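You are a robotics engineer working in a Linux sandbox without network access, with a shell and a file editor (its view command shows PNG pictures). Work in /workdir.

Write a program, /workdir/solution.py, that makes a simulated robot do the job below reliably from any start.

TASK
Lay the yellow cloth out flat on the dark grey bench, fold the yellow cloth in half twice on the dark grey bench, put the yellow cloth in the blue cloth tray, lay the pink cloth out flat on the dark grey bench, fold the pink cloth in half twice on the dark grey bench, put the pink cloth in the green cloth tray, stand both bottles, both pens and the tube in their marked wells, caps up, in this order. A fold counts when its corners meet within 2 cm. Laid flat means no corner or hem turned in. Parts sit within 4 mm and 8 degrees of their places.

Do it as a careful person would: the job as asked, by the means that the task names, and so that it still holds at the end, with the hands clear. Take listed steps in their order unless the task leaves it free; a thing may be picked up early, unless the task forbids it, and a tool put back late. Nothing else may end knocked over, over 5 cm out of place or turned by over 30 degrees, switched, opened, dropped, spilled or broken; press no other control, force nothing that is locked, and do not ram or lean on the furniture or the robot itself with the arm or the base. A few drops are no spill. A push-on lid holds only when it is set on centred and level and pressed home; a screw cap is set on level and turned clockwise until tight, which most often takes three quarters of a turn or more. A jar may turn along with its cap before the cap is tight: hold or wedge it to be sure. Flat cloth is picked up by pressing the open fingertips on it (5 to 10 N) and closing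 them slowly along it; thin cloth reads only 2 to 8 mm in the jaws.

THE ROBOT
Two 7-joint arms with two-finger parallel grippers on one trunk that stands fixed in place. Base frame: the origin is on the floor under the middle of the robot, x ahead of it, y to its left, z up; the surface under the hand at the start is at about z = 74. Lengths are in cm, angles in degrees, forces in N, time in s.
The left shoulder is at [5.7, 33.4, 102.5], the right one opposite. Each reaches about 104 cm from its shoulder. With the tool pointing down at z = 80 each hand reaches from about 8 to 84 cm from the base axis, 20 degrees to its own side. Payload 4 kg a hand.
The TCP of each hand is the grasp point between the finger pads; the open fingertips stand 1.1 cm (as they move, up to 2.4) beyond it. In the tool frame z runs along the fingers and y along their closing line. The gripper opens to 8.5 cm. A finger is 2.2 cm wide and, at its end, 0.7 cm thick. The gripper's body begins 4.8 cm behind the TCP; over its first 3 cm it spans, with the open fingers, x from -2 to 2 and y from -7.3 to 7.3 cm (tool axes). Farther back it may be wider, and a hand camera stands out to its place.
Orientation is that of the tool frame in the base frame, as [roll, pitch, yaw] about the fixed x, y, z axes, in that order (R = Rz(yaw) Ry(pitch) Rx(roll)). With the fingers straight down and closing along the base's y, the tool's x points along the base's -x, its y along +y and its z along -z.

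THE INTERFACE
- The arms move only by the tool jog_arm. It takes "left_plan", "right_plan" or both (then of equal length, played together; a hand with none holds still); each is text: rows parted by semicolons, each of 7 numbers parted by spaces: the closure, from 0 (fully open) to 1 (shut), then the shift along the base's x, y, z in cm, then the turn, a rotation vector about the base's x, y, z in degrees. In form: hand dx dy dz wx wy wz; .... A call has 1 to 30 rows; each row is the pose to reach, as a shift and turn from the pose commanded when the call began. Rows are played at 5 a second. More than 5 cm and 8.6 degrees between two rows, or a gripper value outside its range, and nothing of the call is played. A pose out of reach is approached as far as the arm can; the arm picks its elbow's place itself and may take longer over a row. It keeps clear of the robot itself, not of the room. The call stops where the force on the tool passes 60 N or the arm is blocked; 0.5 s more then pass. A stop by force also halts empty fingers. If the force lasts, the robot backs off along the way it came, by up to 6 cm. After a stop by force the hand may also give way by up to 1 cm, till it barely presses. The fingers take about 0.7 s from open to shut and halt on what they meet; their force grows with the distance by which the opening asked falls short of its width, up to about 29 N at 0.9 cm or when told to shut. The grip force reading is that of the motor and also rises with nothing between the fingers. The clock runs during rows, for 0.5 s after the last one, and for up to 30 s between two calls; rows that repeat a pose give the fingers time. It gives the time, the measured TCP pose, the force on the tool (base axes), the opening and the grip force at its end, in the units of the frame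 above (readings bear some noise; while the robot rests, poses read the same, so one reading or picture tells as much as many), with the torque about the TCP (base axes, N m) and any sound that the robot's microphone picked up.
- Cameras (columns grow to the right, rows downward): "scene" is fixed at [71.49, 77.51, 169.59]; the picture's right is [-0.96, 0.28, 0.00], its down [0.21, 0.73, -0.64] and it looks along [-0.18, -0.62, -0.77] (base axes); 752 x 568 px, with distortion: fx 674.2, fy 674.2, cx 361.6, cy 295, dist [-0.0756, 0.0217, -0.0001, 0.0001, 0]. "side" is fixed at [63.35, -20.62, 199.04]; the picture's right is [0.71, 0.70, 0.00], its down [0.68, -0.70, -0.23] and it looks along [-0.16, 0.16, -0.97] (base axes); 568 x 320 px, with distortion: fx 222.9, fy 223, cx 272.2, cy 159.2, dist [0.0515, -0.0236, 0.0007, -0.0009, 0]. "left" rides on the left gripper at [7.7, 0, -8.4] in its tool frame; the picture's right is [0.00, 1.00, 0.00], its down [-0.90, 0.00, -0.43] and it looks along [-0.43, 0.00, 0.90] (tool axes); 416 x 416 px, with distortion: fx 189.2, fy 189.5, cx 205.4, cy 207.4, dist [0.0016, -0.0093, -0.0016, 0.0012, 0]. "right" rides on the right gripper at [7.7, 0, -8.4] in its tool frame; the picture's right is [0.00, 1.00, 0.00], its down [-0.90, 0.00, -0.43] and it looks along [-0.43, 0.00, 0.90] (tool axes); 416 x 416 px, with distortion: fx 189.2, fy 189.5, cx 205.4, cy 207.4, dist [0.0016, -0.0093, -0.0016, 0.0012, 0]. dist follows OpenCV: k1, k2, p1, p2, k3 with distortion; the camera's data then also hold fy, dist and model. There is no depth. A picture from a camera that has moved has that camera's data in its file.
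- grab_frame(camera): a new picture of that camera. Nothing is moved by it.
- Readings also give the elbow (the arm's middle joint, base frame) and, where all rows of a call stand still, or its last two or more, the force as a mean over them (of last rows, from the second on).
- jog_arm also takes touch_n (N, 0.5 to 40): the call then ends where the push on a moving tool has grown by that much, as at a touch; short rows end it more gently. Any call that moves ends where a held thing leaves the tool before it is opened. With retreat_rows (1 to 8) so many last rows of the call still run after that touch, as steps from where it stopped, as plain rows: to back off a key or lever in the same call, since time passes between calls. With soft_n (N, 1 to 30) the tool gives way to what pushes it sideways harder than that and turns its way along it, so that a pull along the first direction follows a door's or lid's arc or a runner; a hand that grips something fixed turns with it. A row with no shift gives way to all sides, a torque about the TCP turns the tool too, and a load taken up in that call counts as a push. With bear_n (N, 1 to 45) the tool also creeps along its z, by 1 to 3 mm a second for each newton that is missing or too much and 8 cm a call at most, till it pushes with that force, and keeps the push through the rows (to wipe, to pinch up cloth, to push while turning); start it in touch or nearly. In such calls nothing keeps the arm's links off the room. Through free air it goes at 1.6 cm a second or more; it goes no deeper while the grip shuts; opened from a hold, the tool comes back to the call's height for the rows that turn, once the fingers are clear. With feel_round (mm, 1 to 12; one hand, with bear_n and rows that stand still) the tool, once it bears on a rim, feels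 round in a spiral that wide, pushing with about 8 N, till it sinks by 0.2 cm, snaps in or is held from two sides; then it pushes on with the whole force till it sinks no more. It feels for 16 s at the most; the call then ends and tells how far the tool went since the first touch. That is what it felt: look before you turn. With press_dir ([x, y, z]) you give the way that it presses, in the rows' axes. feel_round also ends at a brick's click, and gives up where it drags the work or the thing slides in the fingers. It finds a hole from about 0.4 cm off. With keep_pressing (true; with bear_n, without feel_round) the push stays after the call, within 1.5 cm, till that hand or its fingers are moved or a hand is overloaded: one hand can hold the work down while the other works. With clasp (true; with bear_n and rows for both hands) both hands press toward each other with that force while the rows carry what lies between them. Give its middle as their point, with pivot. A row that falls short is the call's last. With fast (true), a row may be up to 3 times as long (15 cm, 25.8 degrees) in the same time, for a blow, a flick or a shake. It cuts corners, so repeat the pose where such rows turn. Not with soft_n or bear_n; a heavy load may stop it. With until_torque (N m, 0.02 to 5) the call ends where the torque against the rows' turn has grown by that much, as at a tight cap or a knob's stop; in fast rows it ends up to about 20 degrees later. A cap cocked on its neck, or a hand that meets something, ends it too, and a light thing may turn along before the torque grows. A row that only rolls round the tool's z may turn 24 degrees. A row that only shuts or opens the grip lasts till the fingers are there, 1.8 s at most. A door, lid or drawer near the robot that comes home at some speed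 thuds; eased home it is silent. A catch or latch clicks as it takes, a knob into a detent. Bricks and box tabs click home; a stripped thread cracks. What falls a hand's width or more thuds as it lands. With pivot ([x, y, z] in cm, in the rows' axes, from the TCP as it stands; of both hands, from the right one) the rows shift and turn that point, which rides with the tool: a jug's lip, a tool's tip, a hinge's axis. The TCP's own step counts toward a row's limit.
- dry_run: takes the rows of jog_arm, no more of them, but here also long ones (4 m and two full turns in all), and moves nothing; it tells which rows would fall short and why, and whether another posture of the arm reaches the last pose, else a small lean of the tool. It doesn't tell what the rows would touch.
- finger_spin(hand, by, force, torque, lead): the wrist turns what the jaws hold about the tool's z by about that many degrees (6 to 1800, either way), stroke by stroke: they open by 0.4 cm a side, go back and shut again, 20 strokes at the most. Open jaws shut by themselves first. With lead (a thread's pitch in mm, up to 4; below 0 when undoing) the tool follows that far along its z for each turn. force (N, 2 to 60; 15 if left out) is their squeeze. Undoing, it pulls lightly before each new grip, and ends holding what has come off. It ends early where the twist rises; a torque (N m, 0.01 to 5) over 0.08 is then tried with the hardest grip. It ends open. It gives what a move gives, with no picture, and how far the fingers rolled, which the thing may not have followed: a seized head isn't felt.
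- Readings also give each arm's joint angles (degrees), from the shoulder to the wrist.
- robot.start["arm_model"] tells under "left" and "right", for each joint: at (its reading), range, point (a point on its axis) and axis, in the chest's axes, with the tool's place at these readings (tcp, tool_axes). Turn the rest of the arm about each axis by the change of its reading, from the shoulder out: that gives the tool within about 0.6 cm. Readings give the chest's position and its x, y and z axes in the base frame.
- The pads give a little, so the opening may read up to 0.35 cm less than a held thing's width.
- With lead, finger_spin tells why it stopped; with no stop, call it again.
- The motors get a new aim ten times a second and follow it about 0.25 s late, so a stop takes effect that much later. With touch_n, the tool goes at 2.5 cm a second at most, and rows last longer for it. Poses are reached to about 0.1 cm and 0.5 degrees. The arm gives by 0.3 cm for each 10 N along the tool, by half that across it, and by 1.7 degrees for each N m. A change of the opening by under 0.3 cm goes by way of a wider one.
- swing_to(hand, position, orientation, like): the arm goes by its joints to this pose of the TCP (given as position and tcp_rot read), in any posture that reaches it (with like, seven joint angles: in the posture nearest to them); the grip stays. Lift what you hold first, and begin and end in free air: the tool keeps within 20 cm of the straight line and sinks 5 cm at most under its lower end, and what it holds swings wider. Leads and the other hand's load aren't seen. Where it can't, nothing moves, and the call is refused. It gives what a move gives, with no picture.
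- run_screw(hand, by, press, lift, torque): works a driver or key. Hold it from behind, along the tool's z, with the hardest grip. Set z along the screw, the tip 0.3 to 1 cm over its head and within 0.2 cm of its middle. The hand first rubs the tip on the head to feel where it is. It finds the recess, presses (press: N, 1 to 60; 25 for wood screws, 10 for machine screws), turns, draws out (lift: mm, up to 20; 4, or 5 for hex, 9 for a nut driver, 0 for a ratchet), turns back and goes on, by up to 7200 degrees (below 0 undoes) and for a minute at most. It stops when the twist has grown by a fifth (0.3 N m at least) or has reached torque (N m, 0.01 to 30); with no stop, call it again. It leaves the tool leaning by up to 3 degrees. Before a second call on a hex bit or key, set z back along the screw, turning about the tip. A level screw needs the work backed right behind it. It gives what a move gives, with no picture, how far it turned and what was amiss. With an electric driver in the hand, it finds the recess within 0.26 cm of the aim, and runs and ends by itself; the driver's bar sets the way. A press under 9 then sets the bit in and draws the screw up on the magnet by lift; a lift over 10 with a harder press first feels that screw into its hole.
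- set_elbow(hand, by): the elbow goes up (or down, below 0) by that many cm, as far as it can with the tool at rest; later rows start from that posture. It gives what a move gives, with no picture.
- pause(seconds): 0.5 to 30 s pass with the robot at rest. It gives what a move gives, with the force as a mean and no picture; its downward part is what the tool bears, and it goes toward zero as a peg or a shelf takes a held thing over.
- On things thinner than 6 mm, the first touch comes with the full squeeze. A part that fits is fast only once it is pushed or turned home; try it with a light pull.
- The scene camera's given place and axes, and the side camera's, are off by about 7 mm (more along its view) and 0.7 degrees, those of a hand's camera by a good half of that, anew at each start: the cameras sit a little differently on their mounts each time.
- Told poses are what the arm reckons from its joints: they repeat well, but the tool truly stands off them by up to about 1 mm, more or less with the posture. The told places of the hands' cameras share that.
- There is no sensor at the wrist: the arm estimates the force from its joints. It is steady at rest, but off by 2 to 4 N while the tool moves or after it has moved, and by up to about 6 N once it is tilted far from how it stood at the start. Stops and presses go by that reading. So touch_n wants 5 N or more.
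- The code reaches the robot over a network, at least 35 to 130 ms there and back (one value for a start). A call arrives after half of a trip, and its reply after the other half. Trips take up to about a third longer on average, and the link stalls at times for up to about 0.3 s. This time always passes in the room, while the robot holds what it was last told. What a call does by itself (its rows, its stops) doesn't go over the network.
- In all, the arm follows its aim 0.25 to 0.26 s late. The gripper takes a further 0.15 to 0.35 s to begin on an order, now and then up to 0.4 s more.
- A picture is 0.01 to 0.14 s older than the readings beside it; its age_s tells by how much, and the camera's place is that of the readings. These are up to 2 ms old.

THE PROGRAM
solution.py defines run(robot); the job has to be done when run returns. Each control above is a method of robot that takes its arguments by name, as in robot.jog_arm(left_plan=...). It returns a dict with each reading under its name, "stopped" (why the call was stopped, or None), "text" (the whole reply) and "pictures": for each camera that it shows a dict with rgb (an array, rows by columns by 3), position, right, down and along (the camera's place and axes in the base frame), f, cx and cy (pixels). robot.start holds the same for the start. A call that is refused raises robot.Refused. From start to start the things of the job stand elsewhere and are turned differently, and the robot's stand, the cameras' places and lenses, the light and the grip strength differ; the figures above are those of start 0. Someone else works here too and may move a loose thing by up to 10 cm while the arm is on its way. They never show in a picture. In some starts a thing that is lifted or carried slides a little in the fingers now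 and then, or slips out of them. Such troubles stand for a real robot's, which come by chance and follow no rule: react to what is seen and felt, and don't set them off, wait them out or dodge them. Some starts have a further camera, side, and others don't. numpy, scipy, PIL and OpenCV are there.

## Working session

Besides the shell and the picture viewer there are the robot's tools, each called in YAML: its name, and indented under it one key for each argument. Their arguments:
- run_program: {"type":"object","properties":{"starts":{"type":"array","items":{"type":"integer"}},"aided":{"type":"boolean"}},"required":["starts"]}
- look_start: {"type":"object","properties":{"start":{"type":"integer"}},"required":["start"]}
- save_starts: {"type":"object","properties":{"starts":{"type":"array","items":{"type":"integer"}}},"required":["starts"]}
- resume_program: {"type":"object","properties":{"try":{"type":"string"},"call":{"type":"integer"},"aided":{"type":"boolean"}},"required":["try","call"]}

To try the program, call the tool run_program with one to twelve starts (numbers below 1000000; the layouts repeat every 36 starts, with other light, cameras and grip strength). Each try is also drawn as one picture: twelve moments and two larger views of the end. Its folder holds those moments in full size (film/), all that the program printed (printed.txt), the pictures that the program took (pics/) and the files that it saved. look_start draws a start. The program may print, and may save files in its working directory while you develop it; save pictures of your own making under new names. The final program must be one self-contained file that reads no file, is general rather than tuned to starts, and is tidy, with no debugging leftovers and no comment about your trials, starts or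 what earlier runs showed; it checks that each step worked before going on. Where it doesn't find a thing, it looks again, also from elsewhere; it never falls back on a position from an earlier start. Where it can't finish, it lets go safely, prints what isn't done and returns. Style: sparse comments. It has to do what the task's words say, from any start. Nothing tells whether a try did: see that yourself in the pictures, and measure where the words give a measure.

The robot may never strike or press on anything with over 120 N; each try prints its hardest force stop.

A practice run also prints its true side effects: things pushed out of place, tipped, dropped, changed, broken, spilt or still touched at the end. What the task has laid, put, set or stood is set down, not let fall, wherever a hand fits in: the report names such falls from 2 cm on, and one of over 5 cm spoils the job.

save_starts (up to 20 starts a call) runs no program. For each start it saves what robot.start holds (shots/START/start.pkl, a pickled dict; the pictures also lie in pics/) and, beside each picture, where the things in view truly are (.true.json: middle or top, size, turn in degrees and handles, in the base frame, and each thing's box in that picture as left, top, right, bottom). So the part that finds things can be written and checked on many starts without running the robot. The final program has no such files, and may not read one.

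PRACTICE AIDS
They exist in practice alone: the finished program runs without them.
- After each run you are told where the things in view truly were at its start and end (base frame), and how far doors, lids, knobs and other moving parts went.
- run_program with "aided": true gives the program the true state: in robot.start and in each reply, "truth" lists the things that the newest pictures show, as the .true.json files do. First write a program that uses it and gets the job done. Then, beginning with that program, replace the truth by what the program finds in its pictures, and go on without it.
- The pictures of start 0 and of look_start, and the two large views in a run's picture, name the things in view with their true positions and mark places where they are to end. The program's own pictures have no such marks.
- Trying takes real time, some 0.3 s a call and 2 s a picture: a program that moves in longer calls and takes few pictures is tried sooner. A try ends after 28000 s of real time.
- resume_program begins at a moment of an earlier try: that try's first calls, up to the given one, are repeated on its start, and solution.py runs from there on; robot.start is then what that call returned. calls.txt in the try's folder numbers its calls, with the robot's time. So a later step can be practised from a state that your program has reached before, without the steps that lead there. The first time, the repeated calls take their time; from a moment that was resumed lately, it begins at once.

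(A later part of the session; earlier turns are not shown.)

```bash
cd /workdir && cat src/40_cloth.py
```

```text
# ---------------------------------------------------------------- cloth handling

# Openings of the jaws: for an exact ridge in one layer, for any grip, and for a ridge in two layers.
NARROW, PINCH, WIDE = 4.5, 6.0, 7.2
YAWS = (-12, 258)
HIGH = BENCH + 13
SMOOTH = 0.13
FROM_HEM, FROM_SIDE = 3.9, 1.8
EAR, LEAST_EAR = 1.39, 0.85
PRESS = {"bear_n": 8, "press_dir": [0, 0, -1]}
# The fingertips' way (along, above the bench) while they lay down a cloth that hangs in two halves.
LANDING = [(-23, 15), (-23, 12.3), (-23, 12.3), (-16, 10), (-10, 5.5), (-6, 1.4), (-4, 0.8), (0, 0.8)]
Spot = namedtuple("Spot", "xy closings flat span", defaults=[PINCH])
Ear = namedtuple("Ear", "corner out size")


def tip_length(width):
    return float(np.interp(width, [0, 3.2, 5, 6, JAW], [2.57, 2.5, 2.25, 2.05, 1.2]))


def touching(xy, yaw, lean, width, level=BENCH):
    """The pose whose fingertips just touch the level at xy."""
    angle = math.radians(norm(lean))
    tip = tip_length(width)
    z = level + tip * math.cos(angle) + 1.1 * math.sin(angle)
    return pose(at(xy - tip * math.sin(angle) * unit(lean), z), yaw, lean, closure(width))


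def by_tip(q, xy, height):
    """The pose, shifted so that the middle between its fingertips is at this height over xy."""
    return q.but(p=at(xy, BENCH + height) - tip_length(JAW * (1 - q.grip)) * q.axes[:, 2])


def slanted(xy, height, way, lean, width):
    """The right hand pointing against the way, with the edge of its lower fingertip at this height over xy."""
    q = pose(np.zeros(3), wrap(bearing(way) - 90, -180, 180), -lean * way, closure(width))
    side, angle = width / 2 + 0.7, math.radians(lean)
    return by_tip(q, xy - side * math.cos(angle) * way, height + side * math.sin(angle))


def yaw_range(hand):
    return sorted(SIDE[hand] * y for y in YAWS)


def yaws_for(hand, closing):
    low, high = yaw_range(hand)
    return np.arange(low + (bearing(closing) - 90 - low) % 180, high, 180)


def turned(poses, angle, middle=None):
    """The hands turned as one about their middle, and moved to another."""
    own = np.mean([q.p for q in poses.values()], axis=0)
    spin = Rotation.from_euler("z", angle, degrees=True).as_matrix()
    return {h: q.but(p=(own if middle is None else middle) + spin @ ((q.p - own) * [1, 1, 0]), lean=spin[:2, :2] @ q.lean,
                     yaw=float(np.clip(q.yaw + angle, *yaw_range(h)))) for h, q in poses.items()}


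def line_of(poses):
    return (poses["left"].p - poses["right"].p)[:2]


class Cloths:
    """Flattening and folding in the free part of the bench beside the trays."""

    def __init__(self, rig):
        self.rig = rig
        self.centre, self.near_edge, self.rims = None, None, None
        self.obstacles = np.zeros((0, 4))
        self.random = np.random.default_rng(0)
        self.led, self.best, self.stale = np.zeros(2), 0, 0
        self.variant = 0  #D

    def observe(self, colour, around=None, level=BENCH + 0.2):
        around = self.centre if around is None else around
        self.colour = colour  #D
        patch = None
        for attempt, shift in enumerate([(0, 0), (0, 0), (20, 0), (0, 20), (0, -24), (22, -24)]):
            middle = patch.middle if patch else around + shift
            yaws = {h: 180 * SIDE[h] if attempt else self.rig.pose(h).yaw for h in HANDS}
            self.rig.travel({h: overlooking(h, middle + [0, 12.5 * SIDE[h]], 33, yaws[h]) for h in HANDS})
            patch = find_patch([self.rig.look(h) for h in HANDS], colour, level)
            if patch: self.report(patch, colour)  #D
            if patch and (patch.whole or attempt >= 2):
                return patch
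        raise Trouble(f"the {colour} cloth was not found")

    def report(self, patch, colour):  #D
        t = self.rig.thing(colour + " cloth")  #D
        c = np.array(t["own_corners"]) if t else np.zeros((4, 3))  #D
        log("SEEN", colour, "area %.0f" % patch.area, "notch", patch.partings[1], np.round(patch.sides, 1), "dent", patch.dent, "whole" if patch.whole else "CUT", "FLAT" if patch.spans(CLOTH, CLOTH, 1.0, 0.7, 3.3) else "", "TRUE", t and t["lies_open"], t and t["top_z"], np.round(np.linalg.norm(c - np.roll(c, -1, 0), axis=1), 1), "at", c.tolist())  #D
        pickle.dump((self.rig.calls, colour, patch.rim, c), open("seen.pkl", "ab"))  #D

    def crowded(self, patch):
        """Whether something other than this cloth shows in the free space."""
        places = MAP_CORNER + CELL * np.moveaxis(np.indices(MAP_SHAPE), 0, -1)
        free = (np.abs(places - self.centre - [0, 1.5]) < [18, 17]).all(-1) & (cv2.dilate(patch.mask, np.ones((21, 21))) == 0)
        for colour in COLOURS.keys() - {patch.colour}:
            shade = blend(patch.views, [v.shade(colour) for v in patch.views], BENCH + 1)[0]
            if (free & (shade > 0.3)).sum() * CELL ** 2 > 4:
                log("CROWDED", colour, places[free & (shade > 0.3)].mean(0), (free & (shade > 0.3)).sum() * CELL ** 2)  #D
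                return True
        return False

    def find_ear(self, patch):
        """Looks at each corner from outside, where a tip that stands up shows too; gives the one that lacks most."""
        ears = []
        sides = np.argsort(patch.quad[:, 1]).reshape(2, 2)
        for pair in zip(*(sorted(side, key=lambda k: patch.quad[k, 0]) for side in sides[::-1])):
            goals = {}
            for h, k in zip(HANDS, pair):
                q = pose(np.zeros(3), 90 * SIDE[h], (0, -25 * SIDE[h]))
                eye = at(patch.quad[k] + 10 * unit(patch.quad[k] - patch.middle), BENCH + 23)
                goals[h] = reaching(h, q.but(p=eye - q.axes @ CAMERA))
            self.rig.travel(goals)
            for h, k in zip(HANDS, pair):
                hems = [unit(patch.quad[j % 4] - patch.quad[k]) for j in (k - 1, k + 1)]
                seen = find_patch([self.rig.look(h)], patch.colour, BENCH + 0.1)
                corner, size = seen and seen.notch(patch.quad[k], hems) or patch.notch(patch.quad[k], hems) or (patch.quad[k], 0)
                ears.append(Ear(corner, -unit(hems[0] + hems[1]), size))
                t = self.rig.thing(patch.colour + " cloth"); c = np.array(t["own_corners"]) if t else np.zeros((4, 3)); j = np.linalg.norm(c[:, :2] - corner, axis=1).argmin()  #D
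                log("CORNER", j, corner, "size", size, "true in", float((corner - c[j, :2]) @ ears[-1].out), "side", float((corner - c[j, :2]) @ across(ears[-1].out)), "z", c[j, 2] - 74.1)  #D
        worst = max(ears, key=lambda ear: ear.size)
        return worst if worst.size > LEAST_EAR else None

    # ---- choosing grips

    def grip_options(self, hand, spot):
        """Ways to put the open fingertips on a spot, with what each costs."""
        options = []
        leans = range(-32, 33, 8) if spot.flat else range(-48, 49, 8)
        for rank, closing in enumerate(spot.closings):
            for yaw, lean in itertools.product(yaws_for(hand, closing), leans):
                q = touching(spot.xy, yaw, lean * across(closing), spot.span)
                if in_reach(hand, q) and in_reach(hand, q.shifted([0, 0, 5])) and gap(q.spheres(), self.obstacles) > 0.7:
                    options.append((0.4 * rank + abs(lean) / 14 + (lean / 30) ** 2 + abs(yaw - 146 * SIDE[hand]) / 110, q))
        return sorted(options, key=lambda option: option[0])[:24]

    def pair_plan(self, spots, goal):
        """The cheapest poses for both hands that stay clear of each other, also while their line turns to the goal."""
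        turn = wrap(goal - bearing(spots["left"].xy - spots["right"].xy))
        if abs(turn) > 115:
            return math.inf, None

        def moments(plan):
            yield from (turned(plan, part * turn) for part in (0, 0.5, 1))
            yield from ({**plan, h: plan[h].shifted([0, 0, up])} for h in HANDS if not spots[h].flat for up in (5, 11))

        options = [[(cost + abs(q.yaw + turn - np.clip(q.yaw + turn, *yaw_range(h))) / 20, q)
                    for cost, q in self.grip_options(h, spots[h])] for h in HANDS]
        pairs = [(a + b, {"left": p, "right": q}) for (a, p), (b, q) in itertools.product(*options)]
        for cost, plan in sorted(pairs, key=lambda pair: pair[0]):
            if all(gap(*(q.spheres() for q in moment.values())) > 0.8 for moment in moments(plan)):
                return cost + abs(turn) / 90, plan
        return math.inf, None

    def best_pair(self, candidates):
        """Poses and spots for the cheapest of (cost, spot, spot) that the hands can do."""
        least, best = math.inf, (None, None)
        for cost, a, b in sorted(candidates, key=lambda c: c[0])[:16]:
            for spots in ({"left": a, "right": b}, {"left": b, "right": a}):
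                if cost + 0.5 < least:
                    effort, plan = self.pair_plan(spots, 90)
                    if cost + effort / 2 < least:
                        least, best = cost + effort / 2, (plan, spots)
        return best

    @staticmethod
    def fold_spot(patch, xy):
        over = bearing(patch.over_creases(xy))
        return Spot(xy, [heading(over + a) for a in (0, 30, -30, 60, -60, 90)], False)

    @staticmethod
    def hem_spot(patch, xy, inward):
        """A spot for a flat pinch across a hem, if the cloth is smooth there and both fingers are on it."""
        xy = xy + FROM_HEM * inward
        if patch.roughness(xy) < SMOOTH and patch.sample(patch.depth, [xy + 3.3 * inward, xy - 2.8 * inward]).min() > 0.3:
            return Spot(xy, [inward], True, NARROW)
        return None

    def corner_spot(self, patch, corner, side):
        along = corner.edges[side]
        inward = across(along) * np.sign(across(along) @ corner.edges[1 - side])
        return self.hem_spot(patch, corner.xy + FROM_SIDE * along, inward)

    def hem_grips(self, patch):
        """Pairs of spots at both ends of a whole hem."""
        for a, b in itertools.permutations(patch.corners, 2):
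            along = unit(b.xy - a.xy)
            length = norm(b.xy - a.xy)
            if CLOTH - 2.3 < length < CLOTH + 1.5 and a.edges[0] @ along > 0.88 and b.edges[1] @ along < -0.88:
                spots = self.corner_spot(patch, a, 0), self.corner_spot(patch, b, 1)
                if all(spots):
                    yield abs(length - CLOTH) - 3 + 15 * sum(patch.roughness(s.xy) for s in spots), *spots

    def corner_grips(self, patch):
        """Pairs of a spot at a free corner and one far along its hem."""
        for corner, side in itertools.product(patch.corners, (0, 1)):
            turn = np.sign(across(corner.edges[side]) @ corner.edges[1 - side])
            first = self.corner_spot(patch, corner, side)
            points = patch.walk(corner.index, 1 - 2 * side)
            apart = np.linalg.norm(points - corner.xy, axis=1)
            for distance in np.arange(min(25.5, apart.max() - 0.5), 13, -1.5) if first else ():
                xy = points[np.argmax(apart > distance)]
                inward = turn * across(unit(xy - corner.xy))
                cost = 0.25 * (26 - distance) + 15 * patch.roughness(first.xy) + self.random.uniform(0, 0.5)
                second = distance < corner.runs[side] - 1 and self.hem_spot(patch, xy, inward)
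                if second:
                    yield cost + 15 * patch.roughness(second.xy), first, second
                elif patch.sample(patch.depth, xy + 3 * inward) > 1.2:
                    yield cost + 1.9 + 0.4 * max(0, distance - corner.runs[side]), first, self.fold_spot(patch, xy + 3 * inward)

    def heap_grips(self, patch):
        """Pairs of spots on the folds, far apart and to one side of the cloth."""
        ring = MAP_CORNER + CELL * outline(patch.depth > min(2.8, 0.7 * patch.depth.max()))
        spots = [self.fold_spot(patch, xy) for xy in ring[::10]]
        for a, b in itertools.combinations(spots, 2):
            apart = norm(a.xy - b.xy)
            aside = abs((patch.middle - a.xy) @ across(unit(b.xy - a.xy)))
            if apart > 11.5:
                yield 0.25 * max(0, 20 - apart) - 0.25 * aside + self.random.uniform(0, 1), a, b

    def choose(self, patch):
        """Hems come first; the edge that was held last may be turned under; another line and chance help out of a rut."""
        def weighed(candidates):
            for cost, a, b in candidates:
                ahead = unit((a.xy + b.xy) / 2 - patch.middle) @ self.led
                again = abs(unit(a.xy - b.xy)[1]) * min(self.stale, 2)
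                yield cost + max(ahead, 0) + again + self.random.uniform(0, 0.8 * self.stale), a, b

        plan, spots = self.best_pair(weighed([*self.hem_grips(patch), *self.corner_grips(patch)]))
        return (plan, spots) if plan else self.best_pair(weighed(self.heap_grips(patch)))

    def rim_beside(self, x):
        """How far the trays come toward the free space near x."""
        distance = np.abs(self.rims[:, 0] - x)
        return self.rims[distance < distance.min() + 9, 1].max()

    def runway(self, poses, first, goal_x):
        """The clear stretch on which the hands can lean most as they lay a fold down: their ways, its direction, the lean."""
        tips = {h: (q.p + tip_length(0) * q.axes[:, 2])[:2] for h, q in poses.items()}
        offsets = {h: (tips[h] - tips[OTHER[h]]) / 2 for h in HANDS}
        if first:
            choices = [(np.array([x + 7 * sign, self.centre[1] + 1]), np.array([sign, 0.0])) for x in range(36, 60, 2) for sign in (1, -1)]
        else:
            choices = [(np.array([x, self.rim_beside(x) + 14.5]), np.array([0.0, -1.0])) for x in range(34, 64, 2)]
        best = math.inf, None
        for (end, way), lean in itertools.product(choices, (28, 21, 14, 7, 0)):
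            cost = (28 - lean) / 7 + abs(end[0] - 7 * way[0] - goal_x) / 12
            swept = np.array([(*(end + d * way + part * offsets["left"]), BENCH + 1, 0.5) for d in range(-24, 3, 2)
                              for part in np.linspace(-1, 1, 13) * (1 + 2 / norm(offsets["left"]))])
            cost += 10 * max(0, 0.5 - gap(swept, self.obstacles)) + 3 * max(0, self.near_edge + 1 - swept[:, 0].min())
            if cost < best[0]:
                ways = {h: [by_tip(q.but(lean=q.lean - lean * way, grip=1.0), end + offsets[h] + d * way, z) for d, z in LANDING]
                        for h, q in poses.items()}
                if all(in_reach(h, q) and gap(q.spheres(), self.obstacles) > 0.5 for h in HANDS for q in ways[h]):
                    best = cost, (ways, way, lean)
                    self.chosen = cost, end, way, lean  #D
        if not best[1]:
            raise Trouble("there is no room for a fold")
        log("RUNWAY", *self.chosen)  #D
        return best[1]

    # ---- moves

    def holds(self, hand):
        return self.rig.grip[hand] > 0.9 and self.rig.width(hand) > 0.09

    def hover(self, plan):
        self.rig.travel({h: reaching(h, q.but(p=at(q.p, HIGH))) for h, q in plan.items()})

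    def tighten(self, hands):
        weak = [h for h in hands if self.holds(h) and self.rig.now[h + "_grip_force"] < 14]
        if weak:
< truncated lines 276-340 >
...) * min(drop, 24), 0, -drop]
            rig.move({h: reaching(h, rig.pose(h).shifted(slope)) for h in hands}, step=3)
        rig.play({h: [rig.pose(h).but(grip=closure(3))] * 3 for h in hands})
        self.rise(hands)

    def spread(self, way):
        """Sets the fingertips down and opens the leading ones along the cloth, which draws the pinched ridge flat."""
        def opened(q, width):
            return q.but(p=q.p + at(width / 2 * way, tip_length(width) - tip_length(0) - 0.25), grip=closure(width))

        self.press(HANDS)
        widths = [*np.linspace(0, PINCH, 9)[1:], PINCH, PINCH]
        self.rig.play({h: [opened(self.rig.pose(h), width) for width in widths] for h in HANDS})

    def draw(self, way):
        """Takes the open hands on to the hem and draws the cloth along by it, which pulls out the last pleat."""
        rig = self.rig
        steps = [(0, 2.5, closure(PINCH)), (1.2, 3.5, closure(1.5)), (2.4, 3.5, 1.0), (2.4, 1.3, 1.0)]
        rig.withdraw({h: [rig.pose(h).shifted(at(d * way, z)).but(grip=grip) for d, z, grip in steps] for h in HANDS}, step=1)
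        self.slide(HANDS, 7 * way)

    def slide(self, hands, shift):
        """Presses the shut fingertips on the cloth, moves it along the bench and leaves it."""
        rig = self.rig
        self.press(hands)
        rig.move({h: rig.pose(h).shifted(at(shift, 0)) for h in hands}, step=1, **PRESS)
        rig.withdraw({h: reaching(h, rig.pose(h).but(p=at(rig.pose(h).p, BENCH + 9), grip=0.85)) for h in hands}, step=4)

    def release(self, hands, way, lean):
        """Opens the upper fingers off a fold that has been laid down, and draws the lower ones out from under it."""
        rig = self.rig
        angle = math.radians(max(lean, 28))
        off, back = at(-way * math.cos(angle), math.sin(angle)), at(way * math.sin(angle), math.cos(angle))
        rig.play({h: [rig.pose(h).shifted(w * (0.35 * off + 0.1 * UP)).but(grip=closure(w)) for w in (1, 2, 3, 3)] for h in hands})
        rig.withdraw({h: [reaching(h, rig.pose(h).shifted(4 * back + up * UP)) for up in (0, 6)] for h in hands}, step=2)

    def trail(self, hand, patch, places, start, end):
        """Lifts the cloth by one hand, at the first of the places that suits, and lays it down from start to end."""
        spots = [self.fold_spot(patch, xy) for xy in places]
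        choices = [(cost + 0.4 * rank, q, spot) for rank, spot in enumerate(spots) for cost, q in self.grip_options(hand, spot)[:1]]
        if not choices:
            raise Trouble(f"the {patch.colour} cloth is out of reach")
        _, q, spot = min(choices, key=lambda choice: choice[0])
        self.rig.travel({OTHER[hand]: resting(OTHER[hand])})
        self.hover({hand: q})
        self.led, self.best = np.zeros(2), 0
        if self.take(patch, {hand: q}, {hand: spot}):
            q = self.rig.pose(hand)
            way = [q.but(p=at(q.p, BENCH + 14))]
            way += [q.but(p=at(xy, BENCH + z), lean=(0, 0)) for xy, z in ((q.p, 34), (start, 34), (end, 6.5))]
            self.carry({hand: way}, step=3.5)
        self.let_go([hand])

    def inner_places(self, patch):
        inner = MAP_CORNER + CELL * np.argwhere(patch.depth > 0.75 * patch.depth.max())
        return [inner.mean(0), *self.random.choice(inner, 5)]

    def hang(self, bulk, start, goal):
        """Peels the cloth off the bench and takes both hands to start, their line turned to the goal."""
        poses = {h: self.rig.pose(h) for h in HANDS}
        turn = wrap(goal - bearing(line_of(poses)))
        middle = (poses["left"].p + poses["right"].p)[:2] / 2
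        peeled = at(middle + 0.8 * bulk, BENCH + 14)
        stages = [turned(poses, 0, peeled)]
        for part in np.linspace(0, 1, 2 + int(abs(turn) / 25))[1:]:
            stages.append(turned(poses, part * turn, at(peeled + part * (start - peeled), peeled[2] + part ** 0.5 * (start[2] - peeled[2]))))
        return stages[-1] if self.carry({h: [stage[h] for stage in stages] for h in HANDS}, step=3.5) else None

    def lay(self, patch, spots, flip):
        """Hangs the cloth between both hands, draws it taut and lays it down along x; flipped, its other face comes up."""
        rig = self.rig
        line = line_of({h: rig.pose(h) for h in HANDS})
        bulk = float((patch.middle - rig.pose("left").p[:2]) @ across(unit(line)))
        way = np.array([1.0 if (bulk > 0) != flip else -1.0, 0.0])
        by_hem = all(spot.flat for spot in spots.values())
        whole_hem = by_hem and norm(line) > CLOTH - 6
        centre = self.centre - [4 * (by_hem and way[0] < 0), 0]
        # The lower edge meets the bench at a low angle, so that it trails and is not turned under.
        path = [(-25, 29.5), (-25, 26), (-25, 26), (-17, 23.3), (-1, 6), (2, 6)] if by_hem else [(-21, 32), (5, 6.5), (11, 6.5)]
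        path += [(7, 5)] * (flip and by_hem)
        poses = self.hang(bulk * across(unit(line)), at(centre + path[0][0] * way, BENCH + path[0][1]), 90)
        self.led = way * (6 if flip or not by_hem else 1 if whole_hem else 3)
        if not poses:
            return
        room = max((CLOTH - 2 if whole_hem else 34) - norm(line), 1)
        rig.move({h: rig.pose(h).shifted([0, SIDE[h] * room / 2, 0]) for h in HANDS}, step=0.5, touch_n=5)
        half = min(norm(line_of({h: rig.pose(h) for h in HANDS})) / 2 - 0.25, 15.5)
        log("LAY whole", whole_hem, "way", way[0], "span", norm(line), "taut", 2 * half + 0.5, "flip", flip)  #D
        ways = {h: [poses[h].but(p=at(centre + d * way + [0, SIDE[h] * half], BENCH + z)) for d, z in path] for h in HANDS}
        with_care = by_hem and not flip and all(abs(heading(poses[h].yaw)[1]) > 0.9 for h in HANDS)
        for h in HANDS if with_care else ():
            ways[h][-1] = ways[h][-1].but(lean=(0, 0 if half > 10.5 else poses[h].lean[1]))
            ways[h].append(ways[h][-1].shifted(at(-2.5 * way, -3.0)))
        if self.carry(ways, step=4.3 if by_hem else 3.5) and with_care:
            self.spread(way)
            self.draw(way)

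    def spy(self, what):  #D
        self.rig.call("grab_frame", camera="scene")  #D
        t = self.rig.thing(self.colour + " cloth")  #D
        log("SPY", what, t and t["top_z"], t and t["own_corners"])  #D

    @staticmethod
    def unmoved(patch, views):
        """Whether the views show the cloth where it was."""
        shade, seen = blend(views, [v.shade(patch.colour) for v in views], patch.level)
        near = seen & (cv2.dilate(patch.mask, np.ones((41, 41))) > 0)
        wrong = cv2.erode((near & ((shade > 0) != (patch.mask > 0))).astype(np.uint8), np.ones((7, 7)))
        log("UNMOVED", wrong.sum() * CELL ** 2)  #D
        return wrong.sum() * CELL ** 2 < 6

    def to_middle(self, patch, view, spot):
        """The shift along its closing line that takes the spot halfway between the hems; a pleat is at the end that led."""
        closing, steps = spot.closings[0], np.arange(-15.5, 15.5, 0.05)
        strip = [[at(spot.xy + d * closing + aside * across(closing), patch.level - 0.1) for aside in (-0.4, 0, 0.4)] for d in steps]
        shade, seen = view.read(view.shade(patch.colour), np.array(strip))
        inside = steps[shade.mean(1) > 0]
        if not seen.all() or len(inside) < 2 or abs(np.ptp(inside) - CLOTH) > 1.5:
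            return np.zeros(2)
        pleat = max(0, CLOTH - np.ptp(inside)) * unit(self.led) @ closing
        log("MIDDLE", view.hand, inside[0], inside[-1], "pleat", float(pleat))  #D
        return (inside[0] + inside[-1] + pleat) / 2 * closing

    # ---- steps

    def smooth(self, patch, flip=False):
        """Lays the cloth down anew by the best two spots; when that has long brought no gain, it is shaken up."""
        self.best, self.stale = max(self.best, patch.area), 0 if patch.area > self.best + 25 else self.stale + 1
        stuck = self.stale > 4
        plan, spots = self.choose(patch) if patch.area > 600 or not stuck else (None, None)
        log("ROUND", "stale", self.stale, plan and [(np.round(spots[h].xy, 1).tolist(), spots[h].flat) for h in HANDS])  #D
        if not plan:
            return self.fetch(patch)
        self.hover(plan)
        if self.take(patch, plan, spots):
            self.lay(patch, spots, flip or stuck)
        if flip or stuck:
            self.best = 0
        if any(self.rig.grip[h] > 0.9 for h in HANDS):
            self.let_go(HANDS)

    def fetch(self, patch):
        """Draws the cloth through the middle of the free space by one end, which also undoes its folds."""
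        hand = "left" if patch.middle[1] > max(0, self.centre[1] - 8) else "right"
        ring = MAP_CORNER + CELL * outline(patch.depth > min(2.5, 0.7 * patch.depth.max()))
        ends = [ring[np.argmax(ring @ heading(angle))] for angle in self.random.permutation([45, 135, 225, 315])]
        self.trail(hand, patch, ends + self.inner_places(patch), self.centre + [16, -6 * SIDE[hand]], self.centre + [-8, 6 * SIDE[hand]])

    def turn_out(self, ear):
        """Clamps a tip that curls up, bends it the other way and lays it down; tells whether there was one to clamp."""
        rig, out = self.rig, ear.out
        hinge = ear.corner - max(EAR, ear.size - 0.3) * out
        first = "left" if ear.corner[1] > self.centre[1] else "right"

        def tip(yaw, s, height, lean=0, width=0.0):
            return by_tip(pose(np.zeros(3), yaw, -lean * out, closure(width)), hinge + (s + width / 2) * out, height)

        choices = [(hand, yaw, bent, back) for back in (50, 35, 20) for bent in ((-11, 8, 55), (-13, 6.5, 35))
                   for hand in (first, OTHER[first]) for yaw in sorted(yaws_for(hand, out), key=lambda yaw: abs(abs(yaw) - 146))]
        for hand, yaw, bent, back in choices:
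            way = [tip(yaw, *step) for step in [(-1.5, 3.5), (-8, 8, 25), bent, bent, (-6, 7, 0.8 * back), (-1, 3.5, 0.9 * back), (0.6, 1.2, back)]]
            if all(in_reach(hand, q) and gap(q.spheres(), self.obstacles) > 0.3 for q in way):
                break
        else:
            return False
        log("EAR", ear.corner, ear.size, hand, yaw, bent, back)  #D
        rig.travel({OTHER[hand]: resting(OTHER[hand]).shifted([0, 8 * SIDE[OTHER[hand]], 0])})
        self.hover({hand: tip(yaw, -3, 6, width=3.5)})
        rig.move({hand: [tip(yaw, -3, height, width=3.5) for height in (3, 0.35, 0.35)]}, step=3)
        rig.move({hand: tip(yaw, 0.1, 0.35, width=3.5)}, step=0.7, hold=1)
        self.spy("swept"); rig.call("grab_frame", camera=hand)  #D
        rig.play({hand: [tip(yaw, 0.1, 0.35, width=width) for width in (2.8, 2.1, 1.4, 0.8, 0.4)]})
        self.shut([hand], 1)
        caught = self.holds(hand)
        log("CAUGHT", caught, rig.width(hand))  #D
        if caught:
            rig.move({hand: way}, step=2)
        here = rig.pose(hand).but(grip=closure(1.5))
        rig.play({hand: [here.shifted([0, 0, 0.6])] * 3})
        rig.withdraw({hand: [here.shifted(at(1.5 * out, 2.1)), here.shifted(at(1.5 * out, 8))]}, step=2)
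        return caught

    def fold(self, patch, first, goal_x):
        """Lifts the cloth along a middle line and lays the two hanging halves down together."""
        rig = self.rig
        lines = [(patch.middles[k], patch.middles[k + 2]) for k in (0, 1)]
        a, b = min(lines, key=lambda line: abs(unit(line[1] - line[0])[0]) if first else norm(line[1] - line[0]))
        along = unit(b - a)
        inset, span, goal = (FROM_SIDE, NARROW, 90) if first else ((norm(b - a) - 10.4) / 2, WIDE, 180)
        if first and self.variant % 3 == 0: span = WIDE  #D
        self.variant += first  #D
        ends = [Spot(xy, [across(along)], True, span) for xy in (a + inset * along, b - inset * along)]
        choices = [(*self.pair_plan(spots, goal), spots) for spots in (dict(zip(HANDS, ends)), dict(zip(HANDS, ends[::-1])))]
        _, plan, spots = min(choices, key=lambda choice: choice[0])
        log("FOLD", first, "variant", span, plan and [(np.round(q.p, 1).tolist(), round(q.yaw), np.round(q.lean).tolist()) for q in plan.values()])  #D
        if not plan:
            return self.fetch(patch)
        self.hover(plan)
        views = {h: rig.look(h) for h in HANDS}
        if not self.unmoved(patch, list(views.values())):
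            return
        shifts = {h: self.to_middle(patch, views[h], spots[h]) for h in HANDS}
        shifts = shifts if first else dict.fromkeys(HANDS, sum(shifts.values()) / 2)
        if self.take(patch, {h: q.shifted(at(shifts[h], 0)) for h, q in plan.items()}, spots):
            poses = self.hang(np.zeros(2), at((a + b) / 2, BENCH + 17), goal)
            if poses:
                ways, way, lean = self.runway(poses, first, goal_x)
                self.carry({h: ways[h][:1] for h in HANDS}, step=2.5, hold=2); self.spy("hanging")  #D
                if self.carry(ways, step=2.5):
                    self.spy("laid")  #D
                    self.release(HANDS, way, lean)
        self.led = np.zeros(2)
        if any(rig.grip[h] > 0.9 for h in HANDS):
            self.let_go(HANDS)

    def put_in(self, patch, tray):
        """Clamps the last fold flat, with one finger under it, and draws the cloth low over the rim into the tray."""
        rig, hand = self.rig, "right"
        k = int(np.argmin(patch.middles[:, 1]))
        nose, out = patch.middles[k], unit(patch.middles[k] - patch.middles[k - 2])
        way = min((unit(edge) for edge in tray - np.roll(tray, 1, 0)), key=lambda edge: edge[1])
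        lacking = max(self.rim_beside(nose[0]) + 11.3, tray[:, 1].max() + 3) - nose[1]
        log("NOSE", nose, out, "lacking", float(lacking))  #D
        rig.travel({"left": resting("left")})
        if lacking > 0:
            q = reaching(hand, by_tip(pose(np.zeros(3), -180, grip=1.0), patch.middles[k - 2] + 3 * out, 1.6))
            self.hover({hand: q})
            rig.move({hand: q})
            return self.slide([hand], np.array([0, lacking + 1.5]))

        def at_nose(s, height, width):
            return reaching(hand, slanted(nose + s * out, height, out, 54, width))

        self.hover({hand: at_nose(1.2, 0.15, 3.2)})
        if not self.unmoved(patch, [rig.look(hand)]):
            return None
        rig.move({hand: at_nose(1.2, 0.15, 3.2)}, step=2.5, hold=1)
        rig.move({hand: at_nose(-0.7, 0.15, 3.2)}, step=0.5, hold=1)
        rig.call("grab_frame", camera=hand)  #D
        rig.play({hand: [at_nose(*step) for step in ((-0.7, 0.2, 2.4), (-0.8, 0.3, 1.7), (-1.0, 0.3, 1.2), (-1.2, 0.3, 0.8), (-1.3, 0.3, 0.6))]})
        self.shut([hand], 1)
        rig.call("grab_frame", camera=hand)  #D
        path = [(-13, 4.2, 54), (-7, 4.2, 54), (0, 3.0, 45), (4.5, 1.3, 40), (6.2, 1.3, 40)]
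        ways = [at_nose(1, 3.0, 0.6)] + [slanted(tray.mean(0) + d * way, height, way, lean, 0.6) for d, height, lean in path]
        if self.holds(hand) and self.carry({hand: [q.but(grip=1.0) for q in ways]}, step=1.5):
            self.spy("in")  #D
            return self.release([hand], way, 40)
        return self.let_go([hand])
```

```bash
cd /workdir && sed -n 270,345p src/40_cloth.py; cat src/80_job.py
```

```text
    def hover(self, plan):
        self.rig.travel({h: reaching(h, q.but(p=at(q.p, HIGH))) for h, q in plan.items()})

    def tighten(self, hands):
        weak = [h for h in hands if self.holds(h) and self.rig.now[h + "_grip_force"] < 14]
        if weak:
            self.rig.play({h: [self.rig.pose(h).but(grip=g) for g in (0.948, 1.0, 1.0)] for h in weak})

    def shut(self, hands, rows, **options):
        rig = self.rig
        rig.play({h: [rig.pose(h).but(grip=g) for g in (*np.linspace(rig.grip[h], 0.985, rows + 1)[1:], 0.948, 1.0)] for h in hands}, **options)
        self.tighten(hands)

    def press(self, hands):
        self.rig.play({h: [self.rig.pose(h)] * 6 for h in hands}, **PRESS)

    def pinch(self, plan):
        """Presses the open fingertips on flat cloth and draws them shut; two layers are let free before the last of it."""
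        rig = self.rig
        rig.move({h: [q.shifted([0, 0, 4]), q.shifted([0, 0, 0.8])] for h, q in plan.items()})
        self.press(plan)
        if min(q.grip for q in plan.values()) < closure(PINCH + 0.5):
            rig.play({h: [rig.pose(h).but(grip=closure(w)) for w in (*np.linspace(WIDE, 2.2, 9)[1:], 2.2)] for h in plan}, **PRESS)
            rig.play({h: [rig.pose(h).shifted([0, 0, 0.6])] * 2 for h in plan})
            self.shut(plan, 3)
        else:
            self.shut(plan, 8, **PRESS)

    def pluck(self, plan, heights):
        """Takes only the topmost folds, so that no pile is crushed; goes deeper while the fingers stay empty."""
        rig = self.rig
        for height in heights:
            rig.move({h: [rig.pose(h).but(grip=q.grip), q.shifted([0, 0, 6]), q.shifted([0, 0, height])] for h, q in plan.items()})
            self.shut(plan, 4)
            rig.move({h: rig.pose(h).shifted([0, 0, 3.5]) for h in plan}, step=2)
            plan = {h: q for h, q in plan.items() if not self.holds(h)}
            if not plan:
                return
        rig.play({h: [rig.pose(h).but(grip=q.grip)] * 2 for h, q in plan.items()})
        self.pinch(plan)

    def take(self, patch, plan, spots):
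        """Grips the spots; tells whether each hand got hold of cloth."""
        rig = self.rig
        flat = {h: q for h, q in plan.items() if spots[h].flat}
        if flat:
            self.pinch(flat)
            missed = {h: q.but(grip=min(q.grip, closure(NARROW + 0.7))) for h, q in flat.items() if not self.holds(h)}
            if missed:
                rig.move({h: [rig.pose(h).shifted([0, 0, 2.5]), q.shifted([0, 0, 3])] for h, q in missed.items()}, hold=2)
                self.pinch(missed)
        if len(flat) < len(plan) and all(self.holds(h) for h in flat):
            self.pluck({h: q for h, q in plan.items() if h not in flat}, (3.0, 1.9, 0.9)[patch.area > 290:])
        return all(self.holds(h) for h in plan)

    def carry(self, ways, step=3.0, **options):
        """Moves hands that hold the cloth; tells whether they all still do."""
        stopped = self.rig.move({h: [reaching(h, q) for q in way] for h, way in ways.items()}, step=step, **options)
        return not stopped and all(self.holds(h) for h in ways)

    def rise(self, hands):
        poses = {h: self.rig.pose(h) for h in hands}
        self.rig.withdraw({h: reaching(h, q.but(p=at(q.p, max(HIGH, q.p[2])))) for h, q in poses.items()}, step=4)

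    def let_go(self, hands):
        """Lays down what the hands hold, along a slope toward the middle of the free space; opens them and rises."""
        rig = self.rig
        held = [rig.pose(h).p for h in hands if self.holds(h)]
        if held and held[0][2] > BENCH + 8:
            drop = held[0][2] - BENCH - 6.5
            slope = [np.sign(self.centre[0] - held[0][0]) * min(drop, 24), 0, -drop]
            rig.move({h: reaching(h, rig.pose(h).shifted(slope)) for h in hands}, step=3)
        rig.play({h: [rig.pose(h).but(grip=closure(3))] * 3 for h in hands})
        self.rise(hands)

    def spread(self, way):


# ---------------------------------------------------------------- the job

TRAYS = {"yellow": "blue", "pink": "green"}
ROUNDS = 60
ROUNDS = 30  #D


def survey(rig):
    """Pictures of the whole bench from both hands."""
    views = []
    for x, y, yaw, lean in ((42, 14, 60, 0), (57, 22, 160, 20), (44, 36, 235, 0)):
        rig.travel({h: reaching(h, pose([x, y * SIDE[h], BENCH + 32], yaw * SIDE[h], (lean, 0))) for h in HANDS})
        views += [rig.look(h) for h in HANDS]
    return views


def free_place(item, others, edge, box):
    """The nearest place for the thing's foot beyond the edge and clear of the others, within a box known to be bench."""
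    best = math.inf, None
    for xy in itertools.product(*(np.arange(low + 2, high - 2, 1.5) for low, high in zip(*box))):
        moved = item._replace(foot=item.foot + at(xy - item.middle[:2], 0))
        spheres = moved.spheres()
        if spheres[:, 1].min() > edge + 1 and spheres[:, 1].max() < box[1][1]:
            cost = 0.1 * norm(moved.foot - item.foot) + max(0, 5 - gap(spheres, others)) ** 2 + 0.2 * max(0, 34 - xy[0], xy[0] - 66)
            best = min(best, (cost, moved.foot), key=lambda place: place[0])
    return best[1]


class Job:
    def __init__(self, rig):
        self.rig = rig
        self.kit, self.cloths = Kit(rig), Cloths(rig)
        self.trays, self.heaps = {}, {}
        self.to_fold, self.surveys = list(TRAYS), 0

    def prepare(self):
        rig = self.rig
        views = [View(rig.robot.start["pictures"][h], h, rig.mount[h]) for h in HANDS if h in rig.robot.start["pictures"]]
        views += survey(rig)
        for h in HANDS:
            rig.mount[h] = calibrate([v for v in views if v.hand == h])
        pickle.dump([(v.hand, v.picture) for v in views], open("views.pkl", "wb"))  #D
        self.arrange(views)

    def arrange(self, views):
        """Finds everything and frees a part of the bench beside the trays."""
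        cloths = self.cloths
        self.surveys += 1
        for colour in TRAYS.values():
            tray = find_tray(views, colour)
            self.trays[colour] = self.look_at_tray(colour, np.array([52.0, -34.0]))[0] if tray is None else tray
        rims = np.concatenate(list(self.trays.values()))
        cloths.near_edge = cloths.near_edge or rims[:, 0].min() - 3.5
        cloths.centre = np.array([max(46, cloths.near_edge + 21), rims[:, 1].max() + 17.5])
        log("zone", cloths.centre, cloths.near_edge)  #D
        self.heaps = {colour: find_patch(views, colour, BENCH + 1) or cloths.observe(colour, level=BENCH + 1) for colour in self.to_fold}
        self.kit.locate_all(views)
        self.clear_kit()
        self.note_obstacles()
        for colour in self.to_fold[1:]:
            self.park(colour)
            self.note_obstacles(self.heaps[colour])

    def look_at_tray(self, colour, around):
        for shift in [(0, 0), (10, 0), (-10, 0), (0, -12), (20, -8), (-18, 8)]:
            self.rig.travel({"right": overlooking("right", around + shift - [4, 0], 27, -180)})
            view = self.rig.look("right")
            tray = find_tray([view], colour)
            if tray is not None:
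                return tray, view
        raise Trouble(f"the {colour} tray was not found")

    def note_obstacles(self, parked=None):
        """The kit, the trays' rims, the row of boxes beyond the trays and a cloth that waits its turn."""
        rims = np.concatenate([np.linspace(tray, np.roll(tray, 1, 0), 14).reshape(-1, 2) for tray in self.trays.values()])
        boxes = [(x, self.trays["green"][:, 1].max() - 1, BENCH + 3, 3) for x in self.cloths.near_edge + np.arange(59, 75, 3)]
        cloth = [(*xy, BENCH + 1.5, 1) for xy in parked.rim[::8]] if parked else []
        self.cloths.rims = rims
        self.cloths.obstacles = np.concatenate([self.kit.obstacles(), [(*xy, BENCH + 1.7, 0.8) for xy in rims], boxes + cloth])

    def clear_kit(self):
        """Moves the bottles and pens that are in the cloths' way farther left."""
        kit = self.kit
        cloth = np.array([(*xy, BENCH + 2, 0.5) for heap in self.heaps.values() for xy in heap.rim[::6]])
        known = np.concatenate([kit.obstacles()[:, :2], cloth[:, :2], *self.trays.values()])
        for kind in sorted(KIT, key=lambda kind: not kit.items[kind].standing):
            item = kit.items[kind]
            edge = self.cloths.centre[1] + 21.5
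            if item.spheres()[:, 1].min() < edge:
                foot = free_place(item, np.concatenate([kit.obstacles(but=kind), cloth]), edge, (known.min(0), known.max(0)))
                log("ASIDE", kind.name, item.foot, foot)  #D
                if foot is not None:
                    kit.move_aside(kind, foot)

    def park(self, colour):
        """Takes a cloth to the far side of the bench, out of the other's way."""
        cloths, centre = self.cloths, self.cloths.centre
        room = min([8, *(y - centre[1] - 9 for x, y in self.heaps[self.to_fold[0]].rim if x > centre[0] + 22)])
        around = self.heaps[colour].middle
        for attempt in range(6):
            self.heaps[colour] = patch = cloths.observe(colour, around, BENCH + 1)
            log("PARK", patch.rim[:, 0].min() - centre[0])  #D
            if patch.rim[:, 0].min() > centre[0] + 23.5 - max(0, attempt - 1):
                return
            around = centre + [33, -4]
            places = cloths.inner_places(patch)
            cloths.trail("left" if centre[1] > -4 else "right", patch, places, centre + [33, max(room, -4)], centre + [33, -8])
        raise Trouble(f"the {colour} cloth could not be moved aside")

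    def see(self, colour, around, level):
        """The cloth's outline; if something has been moved into the free space, that is cleared first."""
        patch = self.cloths.observe(colour, around, level)
        if self.surveys < 4 and self.cloths.crowded(patch):
            self.arrange(survey(self.rig))
            patch = self.cloths.observe(colour, patch.middle, level)
        return patch

    def stow(self, patch):
        """Puts the folded cloth in its tray; tells whether it lies there, still folded."""
        colour = TRAYS[patch.colour]
        self.trays[colour] = self.look_at_tray(colour, self.trays[colour].mean(0))[0]
        self.note_obstacles()
        self.cloths.put_in(patch, self.trays[colour])
        self.trays[colour], view = self.look_at_tray(colour, self.trays[colour].mean(0))
        seen = find_patch([view], patch.colour, BENCH + 1.2)
        if seen: self.cloths.report(seen, patch.colour)  #D
        if not seen:
            return False
        margin = min(cv2.pointPolygonTest(self.trays[colour].astype(np.float32), tuple(xy), True) for xy in seen.rim)
        log("STOWED", self.trays[colour].mean(0), seen.middle, "margin", margin)  #D
        return margin > 0.2 and seen.spans(HALF, HALF, 1.6, 1.2, 2.0)

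    def put_away(self, colour):
        """Flat, folded twice and in its tray; begins anew where a step leaves the cloth untidy."""
        cloths, around = self.cloths, self.heaps[colour].middle
        cloths.led, cloths.best = np.zeros(2), 0
        folds = ears = nearly = 0
        for _ in range(ROUNDS):
            patch, around = self.see(colour, around, BENCH + (0.2, 0.4, 0.8)[folds]), None
            ease = 0.1 * np.clip(nearly - 2, 0, 4)
            nearly += patch.spans(CLOTH, CLOTH, 1.4, 1.1, 3.3)
            if folds == 2 and patch.spans(HALF, HALF, 1.3, 0.9, 1.6):
                if self.stow(patch):
                    self.to_fold.remove(colour)
                    return
                around = patch.middle
            elif folds and patch.spans(CLOTH, HALF, 1.2, 0.9, 1.4):
                folds = 2
                cloths.fold(patch, False, self.trays[TRAYS[colour]][:, 0].mean())
            elif patch.spans(CLOTH, CLOTH, 1.0 + ease, 0.7 + ease, 3.3):
                ear = cloths.find_ear(patch)
                folds, ears = (0, ears + 1) if ear else (1, 0)
                if not ear:
                    cloths.fold(patch, True, 46)
                elif ears % 3 == 0 or not cloths.turn_out(ear):
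                    cloths.smooth(patch, flip=ear.size > 1.1)
            elif folds:
                folds = nearly = 0
                cloths.fetch(patch)
            else:
                cloths.smooth(patch)
        raise Trouble(f"the {colour} cloth would not lie flat and fold neatly into its tray")

    def stand(self, kind):
        self.rig.travel({"right": resting("right")})
        self.kit.stand(kind)

    def clear_hands(self):
        if self.kit.taken:
            self.kit.set_down(*self.kit.taken)
        holding = [h for h in HANDS if self.cloths.holds(h)]
        if holding:
            self.cloths.let_go(holding)
        self.cloths.rise(HANDS)
        self.rig.travel({h: resting(h) for h in HANDS})


def run(robot):
    job = Job(Rig(robot))
    job.cloths.variant = int(robot.start["left_position"][0] * 100)  #D
    steps = [("freeing the bench", job.prepare)]
    steps += [(f"the {colour} cloth", partial(job.put_away, colour)) for colour in TRAYS]
    steps += [(f"the {kind.name}", partial(job.stand, kind)) for kind in KIT]
    try:
        while steps:
            steps[0][1]()
            log("DONE", steps[0][0])  #D
            steps.pop(0)
    except (Trouble, robot.Refused) as trouble:
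        print(f"Stopped: {trouble}. Not done: {', '.join(name for name, _ in steps)}.")
    try:
        job.clear_hands()
    except (Trouble, robot.Refused) as trouble:
        print(f"The hands could not be cleared: {trouble}.")
```

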